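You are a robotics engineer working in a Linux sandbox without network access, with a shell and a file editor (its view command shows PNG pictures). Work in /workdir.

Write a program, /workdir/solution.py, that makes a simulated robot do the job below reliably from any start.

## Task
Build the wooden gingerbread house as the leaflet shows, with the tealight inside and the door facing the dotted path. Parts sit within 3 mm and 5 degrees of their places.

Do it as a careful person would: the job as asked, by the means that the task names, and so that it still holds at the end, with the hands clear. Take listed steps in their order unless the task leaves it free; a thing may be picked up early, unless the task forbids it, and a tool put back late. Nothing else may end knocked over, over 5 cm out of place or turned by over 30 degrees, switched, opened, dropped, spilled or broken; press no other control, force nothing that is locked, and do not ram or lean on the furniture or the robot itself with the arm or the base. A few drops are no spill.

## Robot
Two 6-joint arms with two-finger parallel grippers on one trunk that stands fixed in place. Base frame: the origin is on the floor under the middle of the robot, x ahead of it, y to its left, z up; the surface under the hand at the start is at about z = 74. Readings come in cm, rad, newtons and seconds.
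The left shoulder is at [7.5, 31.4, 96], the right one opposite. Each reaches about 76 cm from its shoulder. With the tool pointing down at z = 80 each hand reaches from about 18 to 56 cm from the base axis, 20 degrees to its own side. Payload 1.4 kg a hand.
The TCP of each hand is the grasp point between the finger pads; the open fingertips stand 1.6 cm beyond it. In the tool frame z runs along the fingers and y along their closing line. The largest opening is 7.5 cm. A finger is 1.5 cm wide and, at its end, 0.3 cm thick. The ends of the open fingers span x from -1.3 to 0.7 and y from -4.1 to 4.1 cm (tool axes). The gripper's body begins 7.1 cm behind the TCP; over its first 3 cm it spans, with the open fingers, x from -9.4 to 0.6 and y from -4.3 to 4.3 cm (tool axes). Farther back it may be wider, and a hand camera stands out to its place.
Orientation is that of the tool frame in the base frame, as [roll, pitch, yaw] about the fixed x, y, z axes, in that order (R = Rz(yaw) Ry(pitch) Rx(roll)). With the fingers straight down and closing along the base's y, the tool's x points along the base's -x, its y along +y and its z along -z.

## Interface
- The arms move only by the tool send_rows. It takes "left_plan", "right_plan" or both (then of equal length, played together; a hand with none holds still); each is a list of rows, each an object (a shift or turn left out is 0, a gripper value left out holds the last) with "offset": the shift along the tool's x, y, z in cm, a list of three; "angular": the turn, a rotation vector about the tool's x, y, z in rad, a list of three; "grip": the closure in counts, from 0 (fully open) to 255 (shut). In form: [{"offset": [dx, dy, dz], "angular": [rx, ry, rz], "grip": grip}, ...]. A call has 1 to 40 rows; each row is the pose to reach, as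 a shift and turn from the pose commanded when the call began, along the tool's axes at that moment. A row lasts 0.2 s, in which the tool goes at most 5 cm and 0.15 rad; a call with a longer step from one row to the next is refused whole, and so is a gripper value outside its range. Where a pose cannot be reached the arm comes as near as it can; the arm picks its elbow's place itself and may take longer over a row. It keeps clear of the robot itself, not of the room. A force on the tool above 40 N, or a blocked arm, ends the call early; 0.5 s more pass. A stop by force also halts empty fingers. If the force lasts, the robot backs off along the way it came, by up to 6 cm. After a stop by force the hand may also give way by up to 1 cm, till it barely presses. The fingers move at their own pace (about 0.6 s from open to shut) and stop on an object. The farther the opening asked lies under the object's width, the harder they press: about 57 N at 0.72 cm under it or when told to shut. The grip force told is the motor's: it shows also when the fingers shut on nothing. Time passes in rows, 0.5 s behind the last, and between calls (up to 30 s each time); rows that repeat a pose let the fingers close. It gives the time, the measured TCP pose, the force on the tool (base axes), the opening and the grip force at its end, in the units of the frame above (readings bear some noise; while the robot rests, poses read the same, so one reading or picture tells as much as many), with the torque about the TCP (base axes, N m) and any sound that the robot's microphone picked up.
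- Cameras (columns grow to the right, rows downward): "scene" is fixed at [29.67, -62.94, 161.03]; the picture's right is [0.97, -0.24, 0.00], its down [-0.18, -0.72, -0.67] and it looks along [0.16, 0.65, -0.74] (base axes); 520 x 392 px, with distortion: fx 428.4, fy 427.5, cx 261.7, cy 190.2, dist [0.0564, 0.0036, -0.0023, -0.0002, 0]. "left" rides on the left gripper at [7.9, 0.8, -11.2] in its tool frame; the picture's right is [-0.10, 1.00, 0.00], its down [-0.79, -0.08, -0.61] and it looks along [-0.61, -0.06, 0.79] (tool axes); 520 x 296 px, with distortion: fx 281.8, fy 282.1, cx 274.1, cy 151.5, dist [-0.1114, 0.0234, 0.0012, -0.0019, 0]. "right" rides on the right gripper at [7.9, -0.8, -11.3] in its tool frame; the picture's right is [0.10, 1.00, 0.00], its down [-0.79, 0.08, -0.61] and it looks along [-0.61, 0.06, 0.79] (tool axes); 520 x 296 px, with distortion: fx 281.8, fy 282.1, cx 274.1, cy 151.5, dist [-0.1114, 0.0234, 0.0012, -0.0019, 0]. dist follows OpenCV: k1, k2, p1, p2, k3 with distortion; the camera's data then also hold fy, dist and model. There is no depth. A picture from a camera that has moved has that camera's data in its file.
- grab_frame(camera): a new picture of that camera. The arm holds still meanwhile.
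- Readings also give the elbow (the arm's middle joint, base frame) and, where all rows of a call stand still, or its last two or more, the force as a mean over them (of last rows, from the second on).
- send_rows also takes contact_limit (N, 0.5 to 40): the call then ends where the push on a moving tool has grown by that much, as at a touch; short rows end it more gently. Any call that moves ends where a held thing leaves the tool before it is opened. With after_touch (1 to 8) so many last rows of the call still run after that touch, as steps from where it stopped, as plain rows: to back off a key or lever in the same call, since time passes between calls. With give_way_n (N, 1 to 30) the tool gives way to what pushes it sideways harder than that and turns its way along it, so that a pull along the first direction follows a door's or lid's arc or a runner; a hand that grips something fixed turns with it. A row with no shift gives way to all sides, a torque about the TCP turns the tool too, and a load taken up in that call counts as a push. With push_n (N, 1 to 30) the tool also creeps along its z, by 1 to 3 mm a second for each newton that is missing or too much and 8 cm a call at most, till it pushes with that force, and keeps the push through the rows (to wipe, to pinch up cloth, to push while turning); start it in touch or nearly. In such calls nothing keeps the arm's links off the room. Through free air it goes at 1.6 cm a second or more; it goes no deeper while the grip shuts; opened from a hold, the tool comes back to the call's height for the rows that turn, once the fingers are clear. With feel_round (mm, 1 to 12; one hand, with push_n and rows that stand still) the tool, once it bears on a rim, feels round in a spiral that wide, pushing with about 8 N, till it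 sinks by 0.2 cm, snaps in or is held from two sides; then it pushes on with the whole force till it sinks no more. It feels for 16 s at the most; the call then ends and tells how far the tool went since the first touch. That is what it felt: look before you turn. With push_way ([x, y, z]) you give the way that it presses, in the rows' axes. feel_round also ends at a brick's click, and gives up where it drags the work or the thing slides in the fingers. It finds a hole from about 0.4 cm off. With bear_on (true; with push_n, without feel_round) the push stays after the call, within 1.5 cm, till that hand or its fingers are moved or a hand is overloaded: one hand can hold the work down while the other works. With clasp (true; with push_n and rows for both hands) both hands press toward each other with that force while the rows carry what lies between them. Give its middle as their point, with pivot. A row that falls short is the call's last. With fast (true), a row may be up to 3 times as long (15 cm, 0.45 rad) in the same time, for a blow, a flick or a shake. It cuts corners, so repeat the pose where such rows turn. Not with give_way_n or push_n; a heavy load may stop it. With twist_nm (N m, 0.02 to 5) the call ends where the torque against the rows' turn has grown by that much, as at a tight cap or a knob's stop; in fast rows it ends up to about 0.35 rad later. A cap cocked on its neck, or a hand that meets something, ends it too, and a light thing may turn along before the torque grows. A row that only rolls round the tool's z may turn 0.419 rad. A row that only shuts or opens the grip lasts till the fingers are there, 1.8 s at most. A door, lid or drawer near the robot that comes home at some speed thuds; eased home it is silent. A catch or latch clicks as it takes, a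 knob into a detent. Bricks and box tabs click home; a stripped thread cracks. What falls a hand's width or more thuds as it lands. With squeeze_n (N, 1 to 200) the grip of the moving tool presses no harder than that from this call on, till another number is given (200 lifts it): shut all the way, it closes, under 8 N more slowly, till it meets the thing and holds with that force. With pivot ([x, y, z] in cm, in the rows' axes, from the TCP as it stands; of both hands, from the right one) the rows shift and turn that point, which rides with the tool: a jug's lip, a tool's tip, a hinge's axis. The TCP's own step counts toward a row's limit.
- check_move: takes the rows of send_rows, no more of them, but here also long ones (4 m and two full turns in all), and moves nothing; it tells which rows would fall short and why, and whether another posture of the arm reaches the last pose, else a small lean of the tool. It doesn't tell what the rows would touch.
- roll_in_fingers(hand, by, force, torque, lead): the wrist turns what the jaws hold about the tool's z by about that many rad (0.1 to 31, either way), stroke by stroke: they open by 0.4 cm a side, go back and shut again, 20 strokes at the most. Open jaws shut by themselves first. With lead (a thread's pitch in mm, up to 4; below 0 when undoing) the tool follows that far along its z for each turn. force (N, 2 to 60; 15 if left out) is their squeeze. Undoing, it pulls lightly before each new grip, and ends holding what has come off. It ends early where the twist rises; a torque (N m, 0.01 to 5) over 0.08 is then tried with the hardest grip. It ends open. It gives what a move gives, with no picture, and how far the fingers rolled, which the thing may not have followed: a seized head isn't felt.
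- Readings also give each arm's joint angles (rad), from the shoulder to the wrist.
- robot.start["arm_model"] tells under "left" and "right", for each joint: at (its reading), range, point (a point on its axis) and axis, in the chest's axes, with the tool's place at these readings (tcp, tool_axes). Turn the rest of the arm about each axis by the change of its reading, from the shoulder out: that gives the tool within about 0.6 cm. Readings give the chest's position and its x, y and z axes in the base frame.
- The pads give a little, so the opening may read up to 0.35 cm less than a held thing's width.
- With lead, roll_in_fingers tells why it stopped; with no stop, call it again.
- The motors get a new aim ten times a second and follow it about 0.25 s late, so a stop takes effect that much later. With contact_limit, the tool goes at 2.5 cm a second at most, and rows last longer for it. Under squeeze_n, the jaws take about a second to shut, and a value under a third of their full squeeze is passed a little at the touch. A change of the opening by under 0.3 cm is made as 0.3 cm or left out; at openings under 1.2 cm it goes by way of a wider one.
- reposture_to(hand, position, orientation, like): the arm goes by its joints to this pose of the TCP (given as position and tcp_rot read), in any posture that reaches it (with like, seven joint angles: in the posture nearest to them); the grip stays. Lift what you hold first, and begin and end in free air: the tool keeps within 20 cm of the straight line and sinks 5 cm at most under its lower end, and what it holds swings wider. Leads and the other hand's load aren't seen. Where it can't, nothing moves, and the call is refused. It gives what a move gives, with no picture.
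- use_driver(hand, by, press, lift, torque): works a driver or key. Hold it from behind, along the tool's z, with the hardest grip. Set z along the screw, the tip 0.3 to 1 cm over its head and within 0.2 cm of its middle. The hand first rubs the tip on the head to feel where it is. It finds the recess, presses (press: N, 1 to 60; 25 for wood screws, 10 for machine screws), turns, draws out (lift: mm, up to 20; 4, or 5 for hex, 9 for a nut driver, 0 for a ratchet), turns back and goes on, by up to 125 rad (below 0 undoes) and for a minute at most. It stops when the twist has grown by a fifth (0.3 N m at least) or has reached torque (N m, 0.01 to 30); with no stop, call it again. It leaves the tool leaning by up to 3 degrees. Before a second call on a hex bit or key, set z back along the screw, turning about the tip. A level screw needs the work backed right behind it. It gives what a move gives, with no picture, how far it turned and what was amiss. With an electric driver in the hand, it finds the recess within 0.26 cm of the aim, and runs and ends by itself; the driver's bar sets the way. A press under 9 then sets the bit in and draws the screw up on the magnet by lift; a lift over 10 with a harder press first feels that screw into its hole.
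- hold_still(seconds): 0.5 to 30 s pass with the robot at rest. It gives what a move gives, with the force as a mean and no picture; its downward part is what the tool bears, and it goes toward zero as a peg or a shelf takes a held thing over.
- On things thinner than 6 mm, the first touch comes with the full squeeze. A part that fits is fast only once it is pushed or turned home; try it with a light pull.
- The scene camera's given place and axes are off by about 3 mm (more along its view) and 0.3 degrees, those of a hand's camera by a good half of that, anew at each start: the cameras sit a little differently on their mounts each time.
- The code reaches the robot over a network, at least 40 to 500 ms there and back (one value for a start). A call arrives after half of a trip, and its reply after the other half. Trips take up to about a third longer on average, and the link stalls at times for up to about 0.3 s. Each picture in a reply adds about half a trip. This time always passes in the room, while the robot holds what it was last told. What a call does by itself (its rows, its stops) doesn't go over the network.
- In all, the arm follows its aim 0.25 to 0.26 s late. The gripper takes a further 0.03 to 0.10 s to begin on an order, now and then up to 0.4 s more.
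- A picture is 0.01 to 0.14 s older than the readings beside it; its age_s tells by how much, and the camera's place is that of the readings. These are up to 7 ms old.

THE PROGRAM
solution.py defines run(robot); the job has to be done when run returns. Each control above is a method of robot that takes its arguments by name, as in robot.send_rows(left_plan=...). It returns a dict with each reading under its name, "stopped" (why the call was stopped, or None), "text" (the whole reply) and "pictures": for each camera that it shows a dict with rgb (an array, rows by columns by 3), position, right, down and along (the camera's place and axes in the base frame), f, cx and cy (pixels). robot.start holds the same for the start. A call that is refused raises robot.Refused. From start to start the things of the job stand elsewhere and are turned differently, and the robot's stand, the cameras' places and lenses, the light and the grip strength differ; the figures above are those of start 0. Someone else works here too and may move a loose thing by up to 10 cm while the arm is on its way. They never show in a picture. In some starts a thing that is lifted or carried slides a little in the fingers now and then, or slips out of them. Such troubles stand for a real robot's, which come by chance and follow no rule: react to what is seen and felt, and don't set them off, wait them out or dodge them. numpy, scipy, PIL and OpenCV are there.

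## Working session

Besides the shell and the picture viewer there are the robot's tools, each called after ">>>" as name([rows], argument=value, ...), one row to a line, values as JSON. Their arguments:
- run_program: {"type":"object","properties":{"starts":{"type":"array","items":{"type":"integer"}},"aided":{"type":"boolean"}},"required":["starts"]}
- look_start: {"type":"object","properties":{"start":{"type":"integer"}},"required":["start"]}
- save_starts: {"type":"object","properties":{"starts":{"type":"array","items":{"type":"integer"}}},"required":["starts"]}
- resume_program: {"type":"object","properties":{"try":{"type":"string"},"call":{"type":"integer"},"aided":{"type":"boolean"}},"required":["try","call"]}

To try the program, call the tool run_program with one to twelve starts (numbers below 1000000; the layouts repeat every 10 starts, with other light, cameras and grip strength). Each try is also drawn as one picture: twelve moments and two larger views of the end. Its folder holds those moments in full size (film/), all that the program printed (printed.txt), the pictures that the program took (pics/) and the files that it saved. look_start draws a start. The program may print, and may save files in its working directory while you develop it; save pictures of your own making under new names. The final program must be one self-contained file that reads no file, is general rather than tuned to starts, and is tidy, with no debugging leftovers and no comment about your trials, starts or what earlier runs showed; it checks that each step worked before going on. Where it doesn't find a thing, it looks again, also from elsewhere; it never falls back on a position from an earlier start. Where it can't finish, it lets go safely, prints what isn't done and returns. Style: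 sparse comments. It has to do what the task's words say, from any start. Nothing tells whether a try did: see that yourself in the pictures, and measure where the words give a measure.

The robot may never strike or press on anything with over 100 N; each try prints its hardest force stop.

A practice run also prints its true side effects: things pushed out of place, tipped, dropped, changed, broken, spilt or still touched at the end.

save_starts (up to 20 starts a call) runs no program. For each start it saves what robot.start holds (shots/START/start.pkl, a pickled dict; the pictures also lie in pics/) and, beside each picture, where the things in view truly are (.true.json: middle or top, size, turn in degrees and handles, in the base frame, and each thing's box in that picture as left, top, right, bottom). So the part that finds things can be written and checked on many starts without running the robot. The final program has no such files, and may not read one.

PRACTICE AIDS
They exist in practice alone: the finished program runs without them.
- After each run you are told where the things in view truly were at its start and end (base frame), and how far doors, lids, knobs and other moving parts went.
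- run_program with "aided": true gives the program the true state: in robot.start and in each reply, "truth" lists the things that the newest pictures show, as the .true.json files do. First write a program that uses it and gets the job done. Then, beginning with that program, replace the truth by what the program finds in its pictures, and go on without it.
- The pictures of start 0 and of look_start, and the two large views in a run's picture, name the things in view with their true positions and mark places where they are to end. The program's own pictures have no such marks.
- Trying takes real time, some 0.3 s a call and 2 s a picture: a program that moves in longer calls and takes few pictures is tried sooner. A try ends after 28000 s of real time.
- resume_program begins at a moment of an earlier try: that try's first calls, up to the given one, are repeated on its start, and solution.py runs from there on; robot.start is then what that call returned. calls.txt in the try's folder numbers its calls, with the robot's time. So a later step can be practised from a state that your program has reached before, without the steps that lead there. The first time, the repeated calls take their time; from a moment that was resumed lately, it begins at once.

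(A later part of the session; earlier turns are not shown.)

```bash
cd /workdir && cat src/j_job.py
```

```text
# ---------------------------------------------------------------- the job

HOVER = .3
# Posts to look from: swing, reach, height, pitch, roll and twist.
SURVEY = [(-25, 28, 100, 5), (-25, 34, 94, 22, 12, -15), (-5, 30, 96, 0, -15, -30), (0, 38, 100, 18),
          (-50, 30, 102, 5), (-40, 42, 101, 15), (22, 28, 100, 5)]


def grip_tolerance(name):
    return (.3, .1, .2, 2, 4, 2) if name == 'side wall' else (.15, .1, .15, 2, 4, 8 if name in ROUND else 3)


def fit_tolerance(name):
    if name in ROUND:
        return .08, .08, .15, 2, 2, 30
    return (.1, .1, .15, 1.5, .8, .8) if name in WALLS else (.1, .07, .15, 1, 2, .7)


def sits(name, place, T, slack=1.):
    return within(place, T, (.3, .3, .25, 4, 4, 180 if name in ROUND else 4), slack)


def knowledge(picture, camera, part, bodies):
    """What a picture from there would tell about the part's pose among the other bodies."""
    eye = Frame(camera)
    edges = Edges(View(picture, eye), [part] + bodies, most=150)
    H = np.diag(np.tile(sizes([1, 1, 1, 10, 10, 10]) ** -2, 2))
    if len(edges.owner):
        J = edges.slopes([part.chain[0], eye]) * np.minimum(edges.strength, 1.2)[:, None]
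        H += J.T @ J / 4
    return np.linalg.inv(np.linalg.inv(H)[:6, :6])


class Job(Room):
    def __init__(self, robot):
        super().__init__(robot)
        self.grips = {name: Grips(name) for name in PINCH}

    # ---- moving

    def go(self, arm, q):
        other = self.other(arm)
        if arm.ease(q) < -.05 or clearances(*arm.balls(q, arm.width), self.fixed(arm.held)).min() < 0:
            raise Trouble(f'{arm.side} arm: cannot get there')
        apart = clearances(*arm.balls(q, arm.width), other.bodies(), 6).min() > 5
        stops = route(arm, q, self.fixed(arm.held) + other.bodies()) if apart else None
        if stops is None:
            self.park(other)
            stops = route(arm, q, self.fixed(arm.held) + other.bodies())
        if stops is None:
            raise Trouble(f'{arm.side} arm: no clear way')
        arm.travel(stops)

    def approach(self, arm, q, focus):
        """Goes there by way of a look from farther off, in case something has been moved."""
        posts = self.posts(arm, focus, (25, 40, 55), (30,))
        posts = posts[np.argsort(norm(posts - q, axis=1))[:20]]
        posts = posts[clearances(*arm.balls(posts, arm.width), self.fixed(arm.held), 4).min(-1) > 3.5]
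        if len(posts):
            self.go(arm, posts[0])
            self.look(arm)
        self.go(arm, q)

    def park(self, arm):
        goal = tucked(arm, 45)
        if abs(arm.q - goal).max() > .1:
            stops = route(arm, goal, self.fixed(arm.held) + self.other(arm).bodies())
            if stops is None:
                raise Trouble(f'{arm.side} arm: no clear way back')
            arm.travel(stops)

    def align(self, arm, riding, goal, tolerance, eyes):
        """Moves and looks by turns till the hand, or what it holds, is at the goal."""
        for slack in (1, 1, 1.2, 1.5, 2, 3):
            arm.reach(inv(arm.T) @ riding.T, goal(), tolerance)
            self.look(*eyes)
            if within(goal(), riding.T, tolerance, slack):
                return
        raise Trouble(f'{arm.side} arm: cannot be lined up')

    # ---- looking round

    def sight(self, arm):
        """Finds the base with one hand; gives the hand's place as seen from the base, and as read."""
        for post in SURVEY:
            self.go(arm, arm.post(*post))
            view = self.view(arm)
            arm.expect()
            if self.seek([view], self.base):
                return apply(inv(self.base.T), arm.tool.T[:3, 3]), arm.T[:3, 3]
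        raise Trouble('the base is not to be seen')

    def begin(self):
        """The hands' readings are better in place than in turn, so it takes both to fix the base."""
        seen, read = np.transpose([self.sight(arm) for arm in self.arms.values()], (1, 0, 2)) @ (1, 1j, 0)
        yaw = np.angle((read[1] - read[0]) / (seen[1] - seen[0]))
        spot = (read - seen * np.exp(1j * yaw)).mean()
        self.base.frame.T = shift(spot.real, spot.imag, TABLE) @ spin(EZ, yaw / DEG)
        self.lost.remove(self.base)
        for arm in self.arms.values():
            pictures = [self.robot.start['pictures'][arm.side]]
            for post in SURVEY[:3]:
                self.go(arm, arm.post(*post))
                view = self.view(arm)
                pictures.append(view.picture)
                arm.find_mount(pictures)
                self.study([view])

    def posts(self, arm, focus, slopes, distances):
        """Readings that aim the hand's camera at the focus, from all round."""
        cameras = np.array([shift(*focus) @ spin(EZ, azimuth) @ spin(EY, slope) @ shift(-far) @ spin(EX, roll)
                            for azimuth in range(-120, 121, 15) for slope in slopes
                            for far in distances for roll in (-25, 0, 25)]) @ SIGHT @ spin(EX, 8)
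        posts = arm.joints_for(cameras @ inv(arm.mount.T))
        return posts[arm.ease(posts) > .03]

    def survey(self):
        """Looks round till nothing is missing: where it was seen last, then ever farther from there."""
        for thing in list(self.lost):
            last = np.clip(thing.T[:2, 3], *WORKPLACE)
            spots = [last, last, *sorted(itertools.product((36, 60), (-28, 2, 32)), key=lambda spot: norm(spot - last))]
            for x, y in spots:
                if thing not in self.lost:
                    break
                arm = max(self.arms.values(), key=lambda arm: arm.outward * y + 12 * chance.normal() - 20 * bool(arm.held))
                posts = self.posts(arm, (x, y, TABLE), (45, 60, 75), (32, 38))
                posts = posts[arm.pose_at(posts)[:, 2, 3] > TABLE + 17]
                with contextlib.suppress(Trouble):
                    if len(posts):
                        self.go(arm, chance.choice(posts))
                        self.look(arm)
                if arm.has_lost():
                    raise Trouble(f'the {arm.held.name} slipped out')
        if self.lost:
            raise Trouble(f'the {self.lost[0].name} is not to be seen')

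    def watch(self, arm, part, hover, seat):
        """Puts the other hand's camera where it best sees the part come down; gives the arms to look with."""
        watcher, riding = self.other(arm), inv(part.frame.T)
        poses = arm.joints_for(np.array([hover @ riding, seat @ riding, seat @ riding @ shift(z=-BACK_OFF)]))
        posts = np.vstack([watcher.q, self.posts(watcher, apply(hover, (0, 0, 1)), range(10, 61, 10), (24, 29, 35))])
        obstacles = self.fixed() + [body for q in (arm.q, *poses) for body in arm.bodies(q)]
        posts = posts[clearances(*watcher.balls(posts, watcher.width), obstacles).min(-1) > 2.4]

        ghost = Body(part.solids, Frame(hover))
        scenery = [Body(thing.solids, Frame(thing.T), tracked=thing in self.riders(self.minded))
                   for thing in self.things if thing is not part] + arm.bodies(poses[0])
        pictures = self.robot.start['pictures']
        known = knowledge(pictures[arm.side], hover @ riding @ arm.mount.T, ghost, scenery)

        def doubt(q):
            more = knowledge(pictures[watcher.side], watcher.pose_at(q) @ watcher.mount.T, ghost,
                             scenery + watcher.bodies(q))
            spread = np.diag(np.linalg.inv(known + more)) / sizes(fit_tolerance(part.name)) ** 2
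            return spread[:5 if part.name in ROUND else 6].sum() * (.6 if (q == watcher.q).all() else 1)

        picks = list(posts[:1])
        for _ in range(min(24, len(posts) - 1)):
            picks.append(posts[norm(posts[:, None] - np.array(picks), axis=2).min(1).argmax()])
        for q in sorted(picks, key=doubt):
            stops = route(watcher, q, self.fixed() + arm.bodies())
            if stops is not None:
                watcher.travel(stops)
                return arm, watcher
        self.park(watcher)
        return arm,

    # ---- taking

    def lift_of(self, part):
        if part in self.riders(self.base):
            return (part.depth + 1) * part.T[:3, 2]
        return (2.6 if part.name in WALLS else 1.5) * EZ

    def taking(self, arm, part):
        tools = part.T @ self.grips[part.name].taken
        return grip_scores(arm, part.name, tools, self.lift_of(part), self.fixed(part))

    def fetch(self, name, end, drop):
        """Takes a part with a grip that also reaches its place, if need be by way of the other hand."""
        grips, parts = self.grips[name], [part for part in self.all(name) if part not in self.built]
        parts = [part for part in parts if part in self.riders(self.base)] or parts
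        first = {(arm, part): self.taking(arm, part) for arm in self.arms.values() for part in parts}
        last = {(arm, part): grip_scores(arm, name, end @ grips.held, drop, self.fixed(part)) for arm, part in first}
        arm, part = max(first, key=lambda pair: grips.pair(first[pair], last[pair])[0])
        score, taken = grips.pair(first[arm, part], last[arm, part])
        if score < .15 and name not in WALLS and self.relay(first, last, score + .1):
            return self.fetch(name, end, drop)
        if score == -np.inf:
            raise Trouble(f'no hand reaches both the {name} and its place')
        self.pick(arm, part, taken)
        return arm

    def relay(self, first, last, least):
        """Sets a part down where a hand can take it with a better grip, if there is such a spot."""
        taker = max(last, key=lambda pair: last[pair].max())[0]
        giver, part = max(first, key=lambda pair: first[pair].max() + .3 * (pair[0] is not taker))
        grips, others = self.grips[part.name], self.fixed(part)

        def rated(spot, bodies):
            given, taken = grips.pair(first[giver, part], grip_scores(giver, part.name, spot @ grips.held, 2 * EZ, bodies))
            onward = grips.pair(grip_scores(taker, part.name, spot @ grips.taken, 2 * EZ, bodies), last[taker, part])[0]
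            return min(given, onward) + .1 * (given + onward), onward, taken, spot

        raised = [Body(body.solids, Frame(shift(z=2.5) @ body.T)) for body in others]
        points = filling(part.solids) + (0, 0, 2.5)
        spots = [shift(x, y, TABLE) @ spin(EZ, yaw) for x in range(28, 49, 4) for y in range(-20, 21, 4)
                 for yaw in range(0, period(part.name), 30)]
        spots = [spot for spot in spots if clearances(apply(spot, points), 0, raised).min() > 2]
        spots.sort(key=lambda spot: -rated(spot, [])[0])
        options = [option for option in (rated(spot, others) for spot in spots[:30])
                   if option[0] > -np.inf and option[1] > least]
        if options:
            taken, spot = max(options, key=lambda option: option[0])[2:]
            self.pick(giver, part, taken)
            self.set_down(giver, spot)
        return bool(options)

    def stand_off(self, arm, tool):
        steps = (3.5, 0), (2.5, 2), (0, 4), (1.5, 0), (0, 2), (0, 0)
        q = arm.joints_for(np.array([shift(z=rise) @ tool @ shift(z=-BACK_OFF - back) for back, rise in steps]))
        q = q[arm.ease(q) >= min(0, arm.ease(q[-1]))]
        return q[np.minimum(clearances(*arm.balls(q, arm.width), self.fixed()).min(-1), 1.3).argmax()]

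    def pick(self, arm, part, taken):
        name, self.minded = part.name, part
        arm.jaws(opening(name))
        self.approach(arm, self.stand_off(arm, part.T @ taken), part.T[:3, 3])
        self.look(arm)
        for back in (BACK_OFF, 0):
            arm.way_out = arm.T
            self.align(arm, arm.tool, lambda: part.T @ taken @ shift(z=-back), grip_tolerance(name), [arm])
        arm.jaws(0)
        if not -.45 < arm.width - PINCH[name][1] < .3:
            self.lost += [carrier for carrier in (part, self.holder) if carrier.frame is part.chain[0]]
            raise Trouble(f'the {name} is not in the fingers')
        if len(part.chain) == 1:
            part.origin = part.T
        arm.way_out = shift(*self.lift_of(part)) @ arm.T
        part.put(arm.tool, 2 * IN_HAND)
        arm.held, part.frame.T = part, pinched(name, part.frame.T)
        arm.withdraw()
        self.look(arm)
        part.put(arm.tool, IN_HAND)

    # ---- placing

    def face(self, arm, seat, drop):
        """Of the part's like sides, counts that one as its front which is easiest to bring to the seat."""
        part = arm.held
        frames = np.array([part.frame.T @ spin(EZ, yaw) for yaw in range(0, 360, period(part.name))])
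        scores = grip_scores(arm, part.name, seat @ np.linalg.inv(frames), drop, self.fixed(part))
        part.frame.T = frames[scores.argmax()]
        return scores.max() > NO_MARGIN

    def set_down(self, arm, spot):
        part = arm.held
        self.face(arm, spot, 2 * EZ)
        self.go(arm, arm.joints_for(shift(z=2) @ spot @ inv(part.frame.T)))
        self.look(arm)
        arm.way_out = arm.T
        self.align(arm, part, lambda: shift(z=.5) @ spot, (.6, .6, .25, 1.5, 1.5, 5), [arm])
        arm.slide(shift(z=TABLE - part.T[2, 3] - .25) @ arm.T, pace=.3, free=False)
        self.look(arm)
        part.lay(2 * ON_TABLE)
        arm.release()
        self.look(arm)
        part.put(None, ON_TABLE)

    def put_back(self, arm):
        part = arm.held
        if part.name not in WALLS:
            return self.set_down(arm, part.origin)
        self.minded = self.holder
        self.face(arm, self.holder.T @ part.origin, 3 * EZ)
        self.insert(arm, lambda: self.holder.T @ part.origin, 1.4)
        part.put(self.holder.frame, IN_HOLDER, part.origin)
        arm.release()

    def seat(self, name, place):
        """A place on the base, as the parts that carry it really stand."""
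        under = {'roof panel': WALLS[1:], 'ridge bar': WALLS[1:], 'chimney': ['ridge bar']}.get(name, ())
        carriers, step = self.all(*under), np.zeros(6)
        if carriers:
            points = np.array([(place[0, 3], thing.home[1, 3], place[2, 3]) for thing in carriers])
            real = np.array([apply(thing.frame.T @ inv(thing.home), point) for thing, point in zip(carriers, points)])
            step[:3] = (real - points).mean(0)
            if len(carriers) == 2:
                step[3:] = np.cross(unit(points[1] - points[0]), unit(real[1] - real[0]))
        return self.base.T @ nudged(place, step)

    def insert(self, arm, seat, depth):
        """Lowers the held part into a seat of that depth; gives the arms that see it."""
        part = arm.held

        def hover():
            drift = arm.dip(apply(seat(), (0, 0, depth)), -seat()[:3, 2])[1]
            return shift(*-HOVER * drift) @ seat() @ shift(*aside, depth + HOVER)

        self.approach(arm, arm.joints_for(seat() @ shift(z=depth + 1.5) @ inv(part.frame.T)), seat()[:3, 3])
        self.other(arm).jaws(7.5)
        eyes = self.watch(arm, part, seat() @ shift(z=depth + HOVER), seat())
        for attempt in range(5):
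            aside = .02 * attempt * chance.normal(size=2)
            self.look(*eyes)
            self.align(arm, part, hover, fit_tolerance(part.name), eyes)
            arm.way_out = shift(*.4 * seat()[:3, 2]) @ arm.T
            self.sink(arm, seat, depth, eyes)
            if sits(part.name, seat(), part.T, 1.2):
                return eyes
            arm.withdraw()
        raise Trouble(f'the {part.name} does not go in')

    def sink(self, arm, seat, depth, eyes):
        """Enters by the shoulder alone, which adds no scatter, and goes on straight while that runs freely."""
        part, stalls, straight = arm.held, 0, False
        height = offset(seat(), part.T)[2]
        while height > .12 and stalls < 2 and norm(offset(seat(), part.T)[:2]) < .6:
            if straight:
                stride = min(1.5, height + .2)
                arm.slide(seat() @ shift(z=height - stride) @ inv(part.T) @ arm.T, pace=.4, free=False)
            else:
                stride = max(height - depth, 0) + .45
                arm.turn_by(stride * arm.dip(part.T[:3, 3], -seat()[:3, 2])[0], free=False)
            self.look(*eyes)
            before, height = height, offset(seat(), part.T)[2]
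            stalls = stalls + 1 if before - height < .12 else 0
            straight = height < depth - .25 and (before - height > .6 * stride or not straight)

    def place(self, arm, place, depth):
        part, self.minded = arm.held, self.base
        seat = functools.partial(self.seat, part.name, place)
        if not self.face(arm, seat(), (depth + 1.5) * seat()[:3, 2]):
            self.put_back(arm)
            raise Trouble(f'this grip does not bring the {part.name} to its place')
        eyes = self.insert(arm, seat, depth)
        part.put(self.base.frame, 3 * IN_PLACE)
        part.depth = depth
        arm.release()
        self.look(*eyes)
        if not sits(part.name, place, part.frame.T):
            raise Trouble(f'the {part.name} does not sit right')
        part.put(self.base.frame, IN_PLACE, place)
        self.built.append(part)

    # ---- the whole

    def recover(self):
        self.minded = None
        for arm in self.arms.values():
            if arm.has_lost():
                arm.held.lay(ON_TABLE)
                self.lost.append(arm.held)
                arm.held = None
            if not arm.held and arm.way_out is not None and arm.reply[arm.side + '_gripper_force'] > 10:
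                arm.jaws(min(arm.width + 1.6, 7.5))
            arm.withdraw()

    def build(self, name, place, depth):
        for tries_left in range(6, -1, -1):
            try:
                self.recover()
                self.survey()
                end = self.seat(name, place)
                busy = [arm for arm in self.arms.values() if arm.held]
                return self.place(busy[0] if busy else self.fetch(name, end, (depth + 1.5) * end[:3, 2]), place, depth)
            except Trouble:
                if not tries_left:
                    raise

    def leave(self):
        for arm in self.arms.values():
            with contextlib.suppress(Trouble):
                self.recover()
                if arm.held:
                    self.put_back(arm)
        for arm in 2 * list(self.arms.values()):
            with contextlib.suppress(Trouble):
                self.park(arm)


def run(robot):
    job = Job(robot)
    try:
        job.begin()
        for step in STEPS:
            job.build(*step)
    except Trouble as trouble:
        print(f'Stopped: {trouble}. Not in place:', ', '.join(step[0] for step in STEPS[len(job.built):]))
    job.leave()
```

```bash
cd /workdir && cat src/a_geom.py src/e_kin.py src/f_arm.py
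```

```text
import contextlib
import functools
import itertools

import cv2
import numpy as np
from scipy.sparse.csgraph import dijkstra
from scipy.spatial import ConvexHull
from scipy.spatial.transform import Rotation

# Lengths are in cm; a pose is a 4 x 4 matrix.
DEG = np.pi / 180
EX, EY, EZ = np.eye(3)
norm = np.linalg.norm
chance = np.random.default_rng(0)


def unit(v):
    return np.asarray(v, float) / norm(v)


def skew(v):
    return np.array([[0, -v[2], v[1]], [v[2], 0, -v[0]], [-v[1], v[0], 0]])


def turn(vector):
    return cv2.Rodrigues(np.asarray(vector, float))[0]


def turn_of(R):
    return Rotation.from_matrix(R[:3, :3]).as_rotvec()


def pose(R=np.eye(3), p=(0, 0, 0)):
    T = np.eye(4)
    T[:3, :3], T[:3, 3] = R, p
    return T


def shift(x=0, y=0, z=0):
    return pose(p=(x, y, z))


def spin(axis, degrees):
    return pose(turn(np.multiply(axis, degrees * DEG)))


def inv(T):
    return pose(T[:3, :3].T, -T[:3, :3].T @ T[:3, 3])


def apply(T, points):
    return np.asarray(points) @ T[:3, :3].T + T[:3, 3]


def gap(A, B):
    """Shift and turn, in base axes, that lead from pose B to pose A."""
    return np.r_[A[:3, 3] - B[:3, 3], turn_of(A[:3, :3] @ B[:3, :3].T)]


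def offset(A, B):
    """Shift and turn of pose B from pose A, in the axes of A."""
    T = inv(A) @ B
    return np.r_[T[:3, 3], turn_of(T)]


def sizes(six):
    return np.multiply(six, [1, 1, 1, DEG, DEG, DEG])


def within(goal, T, tolerance, share=1.):
    return (abs(offset(goal, T)) < share * sizes(tolerance)).all()


def nudged(T, step):
    return pose(turn(step[3:]) @ T[:3, :3], T[:3, 3] + step[:3])


def heading(T):
    return np.arctan2(T[1, 0], T[0, 0]) / DEG


def lean(T):
    return np.arccos(np.clip(T[2, 2], -1, 1)) / DEG


# ---------------------------------------------------------------- the arms' geometry

JOINTS = [0, 1, 3, 4, 5, 6]
SQUARE = np.array([0, 0, 1, 1, 1, 0]) * np.pi / 2
DOWN = np.diag([-1., 1, -1])


def about(axis, angle):
    K, angle = skew(axis), np.asarray(angle)[..., None, None]
    return np.eye(3) + np.sin(angle) * K + (1 - np.cos(angle)) * (K @ K)


def aimed(yaw=0, pitch=0, roll=0, twist=0):
    """A hand that points down, then leans ahead by pitch and to its left by roll."""
    return spin(EZ, yaw) @ spin(EY, -pitch) @ spin(EX, roll) @ spin(EZ, twist) @ pose(DOWN)


class Linkage:
    """Both ways between joint angles and tool poses, for whole arrays of them."""

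    def __init__(self, start, side):
        model = start['arm_model'][side]
        T = pose(np.transpose(start['chest axes']), start['chest position'])
        points, axes = [], []
        for k, angle in zip(JOINTS, SQUARE):
            point, axis = np.array(model['point'][k]), unit(model['axis'][k])
            points.append(apply(T, point))
            axes.append(T[:3, :3] @ axis)
            R = turn(axis * (angle - model['at'][k]))
            T = T @ pose(R, point - R @ point)
        flat = np.array([1, 0, 1])
        self.range = np.array(model['range'])[JOINTS]
        self.sign = np.sign([axes[0][2], axes[4][0], axes[5][2]])
        self.foot = points[0]
        wrist = np.array([points[5][0], points[3][1], points[4][2]])
        self.links = np.diff([*points[:4], wrist], axis=0) * flat
        self.hand = DOWN @ (apply(T, model['tcp']) - wrist) * flat

    def frames(self, q):
        """The places of foot, shoulder, elbow, wrist and hand joint, and the links' turns."""
        q = np.moveaxis(np.asarray(q) - SQUARE, -1, 0)
        swing = about(EZ, self.sign[0] * q[0])
        turns = [swing] + [swing @ about(EY, angle) for angle in np.cumsum(q[1:4], axis=0)]
        steps = [R @ link for R, link in zip(turns, self.links)]
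        places = self.foot + np.cumsum([0 * steps[0]] + steps, axis=0)
        turns.append(turns[-1] @ about(EX, self.sign[1] * q[4]))
        turns.append(turns[-1] @ about(EZ, self.sign[2] * q[5]) @ DOWN)
        return places, turns

    def tool(self, q):
        places, turns = self.frames(q)
        T = np.zeros(turns[-1].shape[:-2] + (4, 4))
        T[..., :3, :3], T[..., :3, 3], T[..., 3, 3] = turns[-1], places[-1] + turns[-1] @ self.hand, 1
        return T

    def joints(self, T):
        """Elbow up; not a number where the pose is too far."""
        R = T[..., :3, :3]
        wrist = T[..., :3, 3] - R @ self.hand - self.foot
        swing = np.arctan2(wrist[..., 1], wrist[..., 0])
        M = about(EZ, -swing) @ R @ DOWN
        pitch = np.arctan2(M[..., 0, 2], M[..., 2, 2])
        roll, twist = -np.arcsin(np.clip(M[..., 1, 2], -1, 1)), np.arctan2(M[..., 1, 0], M[..., 1, 1])
        first, upper, fore, last = self.links[:, 2] + 1j * self.links[:, 0]
        span = wrist[..., 2] + 1j * np.hypot(wrist[..., 0], wrist[..., 1]) - first - last * np.exp(1j * pitch)
        with np.errstate(invalid='ignore'):
            bend = np.arccos((abs(span) ** 2 - abs(upper) ** 2 - abs(fore) ** 2) / (2 * abs(upper * fore)))
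            elbow = bend - np.angle(fore / upper)
            shoulder = np.angle(span / (upper + fore * np.exp(1j * elbow)))
        q = [self.sign[0] * swing, shoulder, elbow, pitch - shoulder - elbow, self.sign[1] * roll, self.sign[2] * twist]
        return np.stack(q, -1) + SQUARE

    def slopes(self, q):
        T = self.tool(q)
        return np.transpose([gap(moved, T) / 1e-4 for moved in self.tool(q + 1e-4 * np.eye(6))])


# ---------------------------------------------------------------- moving one arm

class Trouble(Exception):
    """A step did not work."""


def eased(count):
    t = np.arange(1, count + 1) / count
    return (t * t * (3 - 2 * t) + t) / 2


def camera_pose(picture):
    R = np.transpose([picture['right'], picture['down'], picture['along']])
    return pose(Rotation.from_matrix(R).as_matrix(), picture['position'])


class Arm:
    """Moves by joint readings, leads the joints' friction, and learns where the hand truly is."""

    FRICTION = np.array([.008, .025, .014, .014, .013, .013])
    SCATTER = np.array([.0014, .0025, .004, .004, .0027, .0025])
    PLAY = .003
    # Errors of the readings: six joint zeros, a shift of the arm, and a passing error at the hand.
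    PASSING = np.r_[np.full(3, .08), np.full(3, .004)] ** 2
    DRIFT = np.r_[np.full(6, .0003), np.full(3, .015), np.zeros(6)] ** 2

    def __init__(self, robot, side):
        self.robot, self.side, self.linkage = robot, side, Linkage(robot.start, side)
        self.outward = np.sign(self.linkage.foot[1])
        self.drag, self.sag = self.FRICTION.copy(), np.array([0, 0, -.003, -.001, 0, 0])
        self.bias, self.doubt = np.zeros(15), np.diag(np.r_[np.full(6, .035 ** 2), np.full(3, 1.), self.PASSING])
        self.q, self.slack, self.tool = None, 0, Frame(np.eye(4))
        self.held = self.way_out = None
        self.read(robot.start)
        self.mount = Frame(inv(self.reading) @ camera_pose(robot.start['pictures'][side]))
        self.links = {k: np.c_[np.linspace(.25, 1, count)[:, None] * self.linkage.links[k], np.full(count, 4.5)]
                      for k, count in ((1, 5), (2, 5), (3, 2))}
        self.links[3] = np.vstack([self.links[3], [(x, 0, self.linkage.links[3][2], 3.3) for x in (4, 8)]])
        cube = .8 * np.array(list(itertools.product(SIDES, repeat=3)))
        self.hulls = {k: [Block((link[:, None, :3] + link[:, None, 3:] * cube).reshape(-1, 3), DARK)]
                      for k, link in self.links.items()}
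        usual = self.slopes(self.post(0, 33, 92, 0))[:3]
        gain = self.doubt @ usual.T @ np.linalg.inv(usual @ self.doubt @ usual.T + .8 ** 2 * np.eye(3))
        self.doubt -= gain @ usual @ self.doubt
        self.anchor()

    def read(self, reply):
        q = np.array(reply[self.side + '_joint angles'])[JOINTS]
        self.reading = pose(Rotation.from_euler('xyz', reply[self.side + '_tcp_rot']).as_matrix(),
                            reply[self.side + '_position'])
        if self.q is not None:
            self.slack = np.clip(self.slack + self.q[0] - q[0], -self.PLAY, self.PLAY)
            kept = np.exp(-norm(q - self.q) / .3)
            fade = np.r_[np.ones(9), np.full(6, kept)]
            self.bias *= fade
            self.doubt = self.doubt * np.outer(fade, fade) + np.diag(np.r_[np.zeros(9), self.PASSING * (1 - kept ** 2)])
        self.q, self.width, self.reply = q, reply[self.side + '_width'], reply
        self.tool.T = self.T

    def anchor(self):
        """Sets the commanded pose, which a stop leaves unknown, to where the hand is."""
        self.aim = self.q
        T = self.linkage.tool(self.aim)
        angles = Rotation.from_matrix(T[:3, :3]).as_euler('xyz')
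        with contextlib.suppress(self.robot.Refused):
            self.read(self.robot.reposture_to(hand=self.side, position=T[:3, 3].tolist(), orientation=angles.tolist(),
                                              like=list(self.reply[self.side + '_joint angles'])))

    @property
    def T(self):
        return self.pose_at(self.q)

    def zeros(self):
        return self.bias[:6] + np.r_[self.slack, np.zeros(5)]

    def pose_at(self, q):
        return shift(*self.bias[6:9]) @ self.linkage.tool(q + self.zeros()) @ nudged(np.eye(4), self.bias[9:])

    def joints_for(self, T):
        return self.linkage.joints(shift(*-self.bias[6:9]) @ T @ inv(nudged(np.eye(4), self.bias[9:]))) - self.zeros()

    def post(self, swing, reach, height, pitch, roll=0, twist=0):
        """Joint readings for a pose that is given about the shoulder, mirrored for the right arm."""
        spot = shift(*self.linkage.foot[:2]) @ spin(EZ, self.outward * swing) @ shift(reach, 0, height)
        return self.joints_for(spot @ aimed(0, pitch, self.outward * roll, self.outward * twist))

    def ease(self, q):
        """How far, in rad, the joints stay from their limits and the elbow from being straight."""
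        low, high = self.linkage.range.T
        room = np.minimum(np.minimum(q - low, high - q).min(-1) - .05, (q[..., 2] - .5) / 2)
        return np.where(np.isnan(room), -1, room)

    def slopes(self, q):
        """How the errors of the readings shift and turn the hand, in its own axes."""
        back = np.kron(np.eye(2), self.pose_at(q)[:3, :3].T)
        return np.c_[back @ self.linkage.slopes(q + self.zeros()), back[:, :3], np.eye(6)]

    def expect(self):
        H = self.slopes(self.q)
        self.tool.T = self.T
        self.tool.loosen(H @ self.doubt @ H.T + np.diag(self.PASSING / 4))

    def learn(self):
        gain = self.doubt @ self.slopes(self.q).T @ self.tool.stiff
        self.bias += gain @ self.tool.moved()
        self.doubt -= gain @ (np.linalg.inv(self.tool.stiff) - self.tool.cover) @ gain.T
        self.doubt += np.diag(self.DRIFT)

    def balls(self, q, width, laden=True):
        """Centres and radii of balls that fill the hand, the links and what is held."""
        hand, T = hand_balls(width, self.mount.T), self.pose_at(q)
        if self.held and laden:
            points = apply(self.held.frame.T, filling(self.held.solids))
            hand = np.vstack([hand, np.c_[points, np.full(len(points), .05)]])
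        places, turns = self.linkage.frames(q + self.zeros())
        centres = [hand[:, :3] @ np.swapaxes(T[..., :3, :3], -1, -2) + T[..., None, :3, 3]]
        centres += [link[:, :3] @ np.swapaxes(turns[k], -1, -2) + places[k][..., None, :] + self.bias[6:9]
                    for k, link in self.links.items()]
        return np.concatenate(centres, -2), np.vstack([hand, *self.links.values()])[:, 3]

    def bodies(self, q=None):
        """The arm, to hide things in pictures and to be kept clear of."""
        q, tool = (self.q, self.tool) if q is None else (q, Frame(self.pose_at(q)))
        places, turns = self.linkage.frames(q + self.zeros())
        hidden = dict(tracked=False, margin=1.5)
        bodies = [Body(WRIST, tool, **hidden)]
        bodies += [Body(self.hulls[k], Frame(pose(turns[k], places[k] + self.bias[6:9])), **hidden) for k in self.links]
        for side, finger, knuckle in zip(SIDES, FINGERS, KNUCKLES):
            bodies.append(Body(finger + knuckle, tool, Frame(shift(y=side * self.width / 2)), **hidden))
        return bodies

    def find_mount(self, pictures):
        """Fits the camera's place on the hand to the outlines of the open fingers."""
        bodies = [Body(WRIST, Frame(np.eye(4)), tracked=False)]
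        for side, finger, knuckle in zip(SIDES, FINGERS, KNUCKLES):
            slider = Frame(shift(y=side * self.width / 2))
            bodies += [Body(finger, slider), Body(knuckle, slider, tracked=False)]
        self.mount.loosen((.17, .17, .3, .2, .2, .2), self.mount.prior)
        fit([View(picture, self.mount) for picture in pictures], bodies)
        self.mount.loosen(None, self.mount.prior)

    def send(self, aims, **row):
        path = [self.aim]
        for aim in aims:
            step = gap(*self.linkage.tool(np.array([aim, path[-1]])))
            path += list(np.linspace(path[-1], aim, int(max(norm(step[:3]) / 4.5, norm(step[3:]) / .14)) + 2)[1:])
        for first in range(1, len(path), 40):
            piece = np.array(path[first:first + 40])
            rows = [dict(offset=T[:3, 3].tolist(), angular=turn_of(T).tolist(), **row)
                    for T in inv(self.linkage.tool(self.aim)) @ self.linkage.tool(piece)]
            try:
                self.read(self.robot.send_rows(**{self.side + '_plan': rows}))
            except self.robot.Refused as refusal:
                raise Trouble(f'{self.side} arm: {refusal}') from refusal
            self.aim = piece[-1]
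            if self.reply['stopped'] or any('out of reach' in key for key in self.reply):
                why = self.reply['stopped'] or 'the move fell short'
                self.anchor()
                raise Trouble(f'{self.side} arm: {why}')
            if self.has_lost():
                raise Trouble(f'the {self.held.name} slipped out')

    def has_lost(self):
        return self.held and self.width < .4 * PINCH[self.held.name][1]

    def follow(self, path, free=True):
        """Leads each joint along the path by its friction, then lets it rest in the middle of that band."""
        path = np.vstack([self.q, path])
        steps = np.diff(path, axis=0)
        way = np.sign(steps) * (abs(steps).sum(0) > .001)
        path[1:, 0] += abs(way[:, 0]) * self.slack + way[:, 0] * self.PLAY
        lead = self.sag + way * self.drag
        aims = path[1:] + lead
        self.send([path[0] + lead[0], *aims, aims[-1], aims[-1], path[-1] + self.sag])
        if free:
            short = np.clip(path[-1] - self.q, -.012, .012) * abs(way[-1])
            self.drag = np.clip(self.drag + .35 * short * way[-1], .4 * self.FRICTION, 1.7 * self.FRICTION)
            self.sag = np.clip(self.sag + .15 * short, -.6 * self.FRICTION, .6 * self.FRICTION)

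    def travel(self, stops, pace=3.):
        """Goes by its joints through these joint readings, at so many cm a row."""
        if all(abs(q - self.q).max() < .03 for q in stops):
            return
        path = [self.q]
        for q in stops:
            step = gap(self.pose_at(q), self.pose_at(path[-1]))
            count = int(max(norm(step[:3]), 30 * norm(step[3:])) / pace) + 5
            path += list(path[-1] + (q - path[-1]) * eased(count)[:, None])
        self.follow(path[1:])

    def slide(self, goal, pace=.6, free=True):
        """Goes in a straight line, as well as the joints allow."""
        T = self.T
        step = gap(goal, T)
        count = int(max(norm(step[:3]), 20 * norm(step[3:])) / pace) + 3
        path = self.joints_for(np.array([nudged(T, step * t) for t in eased(count)]))
        path = path[np.isfinite(path).all(1)]
        if not len(path):
            raise Trouble(f'{self.side} arm: too far')
        self.follow(np.clip(path, *(self.linkage.range + (.02, -.02)).T), free)

    def motion(self, point):
        """How each joint shifts and turns a point that rides with the hand."""
        J = self.linkage.slopes(self.q + self.zeros())
        J[:3] -= skew(point - self.T[:3, 3]) @ J[3:]
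        return J

    def dip(self, point, way):
        """The joint step that takes a point 1 cm along the way with the fewest joints, and its drift aside."""
        J = self.motion(point)[:3] * [abs(way[2]) < .95, 1, 0, 0, 0, 0]
        step = np.linalg.pinv(J) @ way
        step /= way @ J @ step
        return step, J @ step - way

    def turn_by(self, step, free=True):
        count = int(abs(step).max() / .008) + 4
        self.follow(np.linspace(self.q, self.q + step, count + 1)[1:], free)

    def nudge(self, riding, goal, tolerance, free=True):
        """Brings a pose that rides with the hand to the goal. Each joint that moves adds some scatter,
        so only those move that are worth it; tolerance is in the goal's axes, in cm and degrees."""
        scale = np.kron(np.eye(2), goal[:3, :3].T) / sizes(tolerance)[:, None]
        J, wish = scale @ self.motion(riding[:3, 3]), scale @ gap(goal, riding)
        scatter = (self.SCATTER * norm(J, axis=0)) ** 2
        choices = []
        for moving in np.array(list(itertools.product((0, 1), repeat=6))):
            A = J * moving
            step = np.linalg.solve(A.T @ A + 60 * np.eye(6), A.T @ wish)
            choices.append((norm(wish - A @ step) ** 2 + 60 * step @ step + scatter @ moving, step))
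        step = min(choices, key=lambda choice: choice[0])[1]
        if not step.any():
            return False
        if self.ease(self.q + step) < min(-.06, self.ease(self.q) - .01):
            raise Trouble(f'{self.side} arm: too far')
        self.turn_by(step, free)
        return True

    def reach(self, riding, goal, tolerance, free=True):
        """Brings a pose, given in the tool's axes, to the goal as well as the readings tell."""
        if (abs(offset(goal, self.T @ riding)) > sizes([.5, .5, .5, 4, 4, 4])).any():
            self.slide(goal @ inv(riding), free=free)
        for _ in range(3):
            if within(goal, self.T @ riding, tolerance, .6) or not self.nudge(self.T @ riding, goal, tolerance, free):
                break

    def withdraw(self):
        way_out, self.way_out = self.way_out, None
        if way_out is not None:
            self.slide(way_out, pace=.5, free=False)

    def release(self):
        width, self.held, self.way_out = opening(self.held.name), None, self.T @ shift(z=-BACK_OFF)
        self.jaws(width)
        self.withdraw()

    def jaws(self, width):
        if abs(width - self.width) > .2:
            self.send([self.aim] * 3, grip=int(np.clip(round(255 * (1 - width / 7.5)), 0, 255)))
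```

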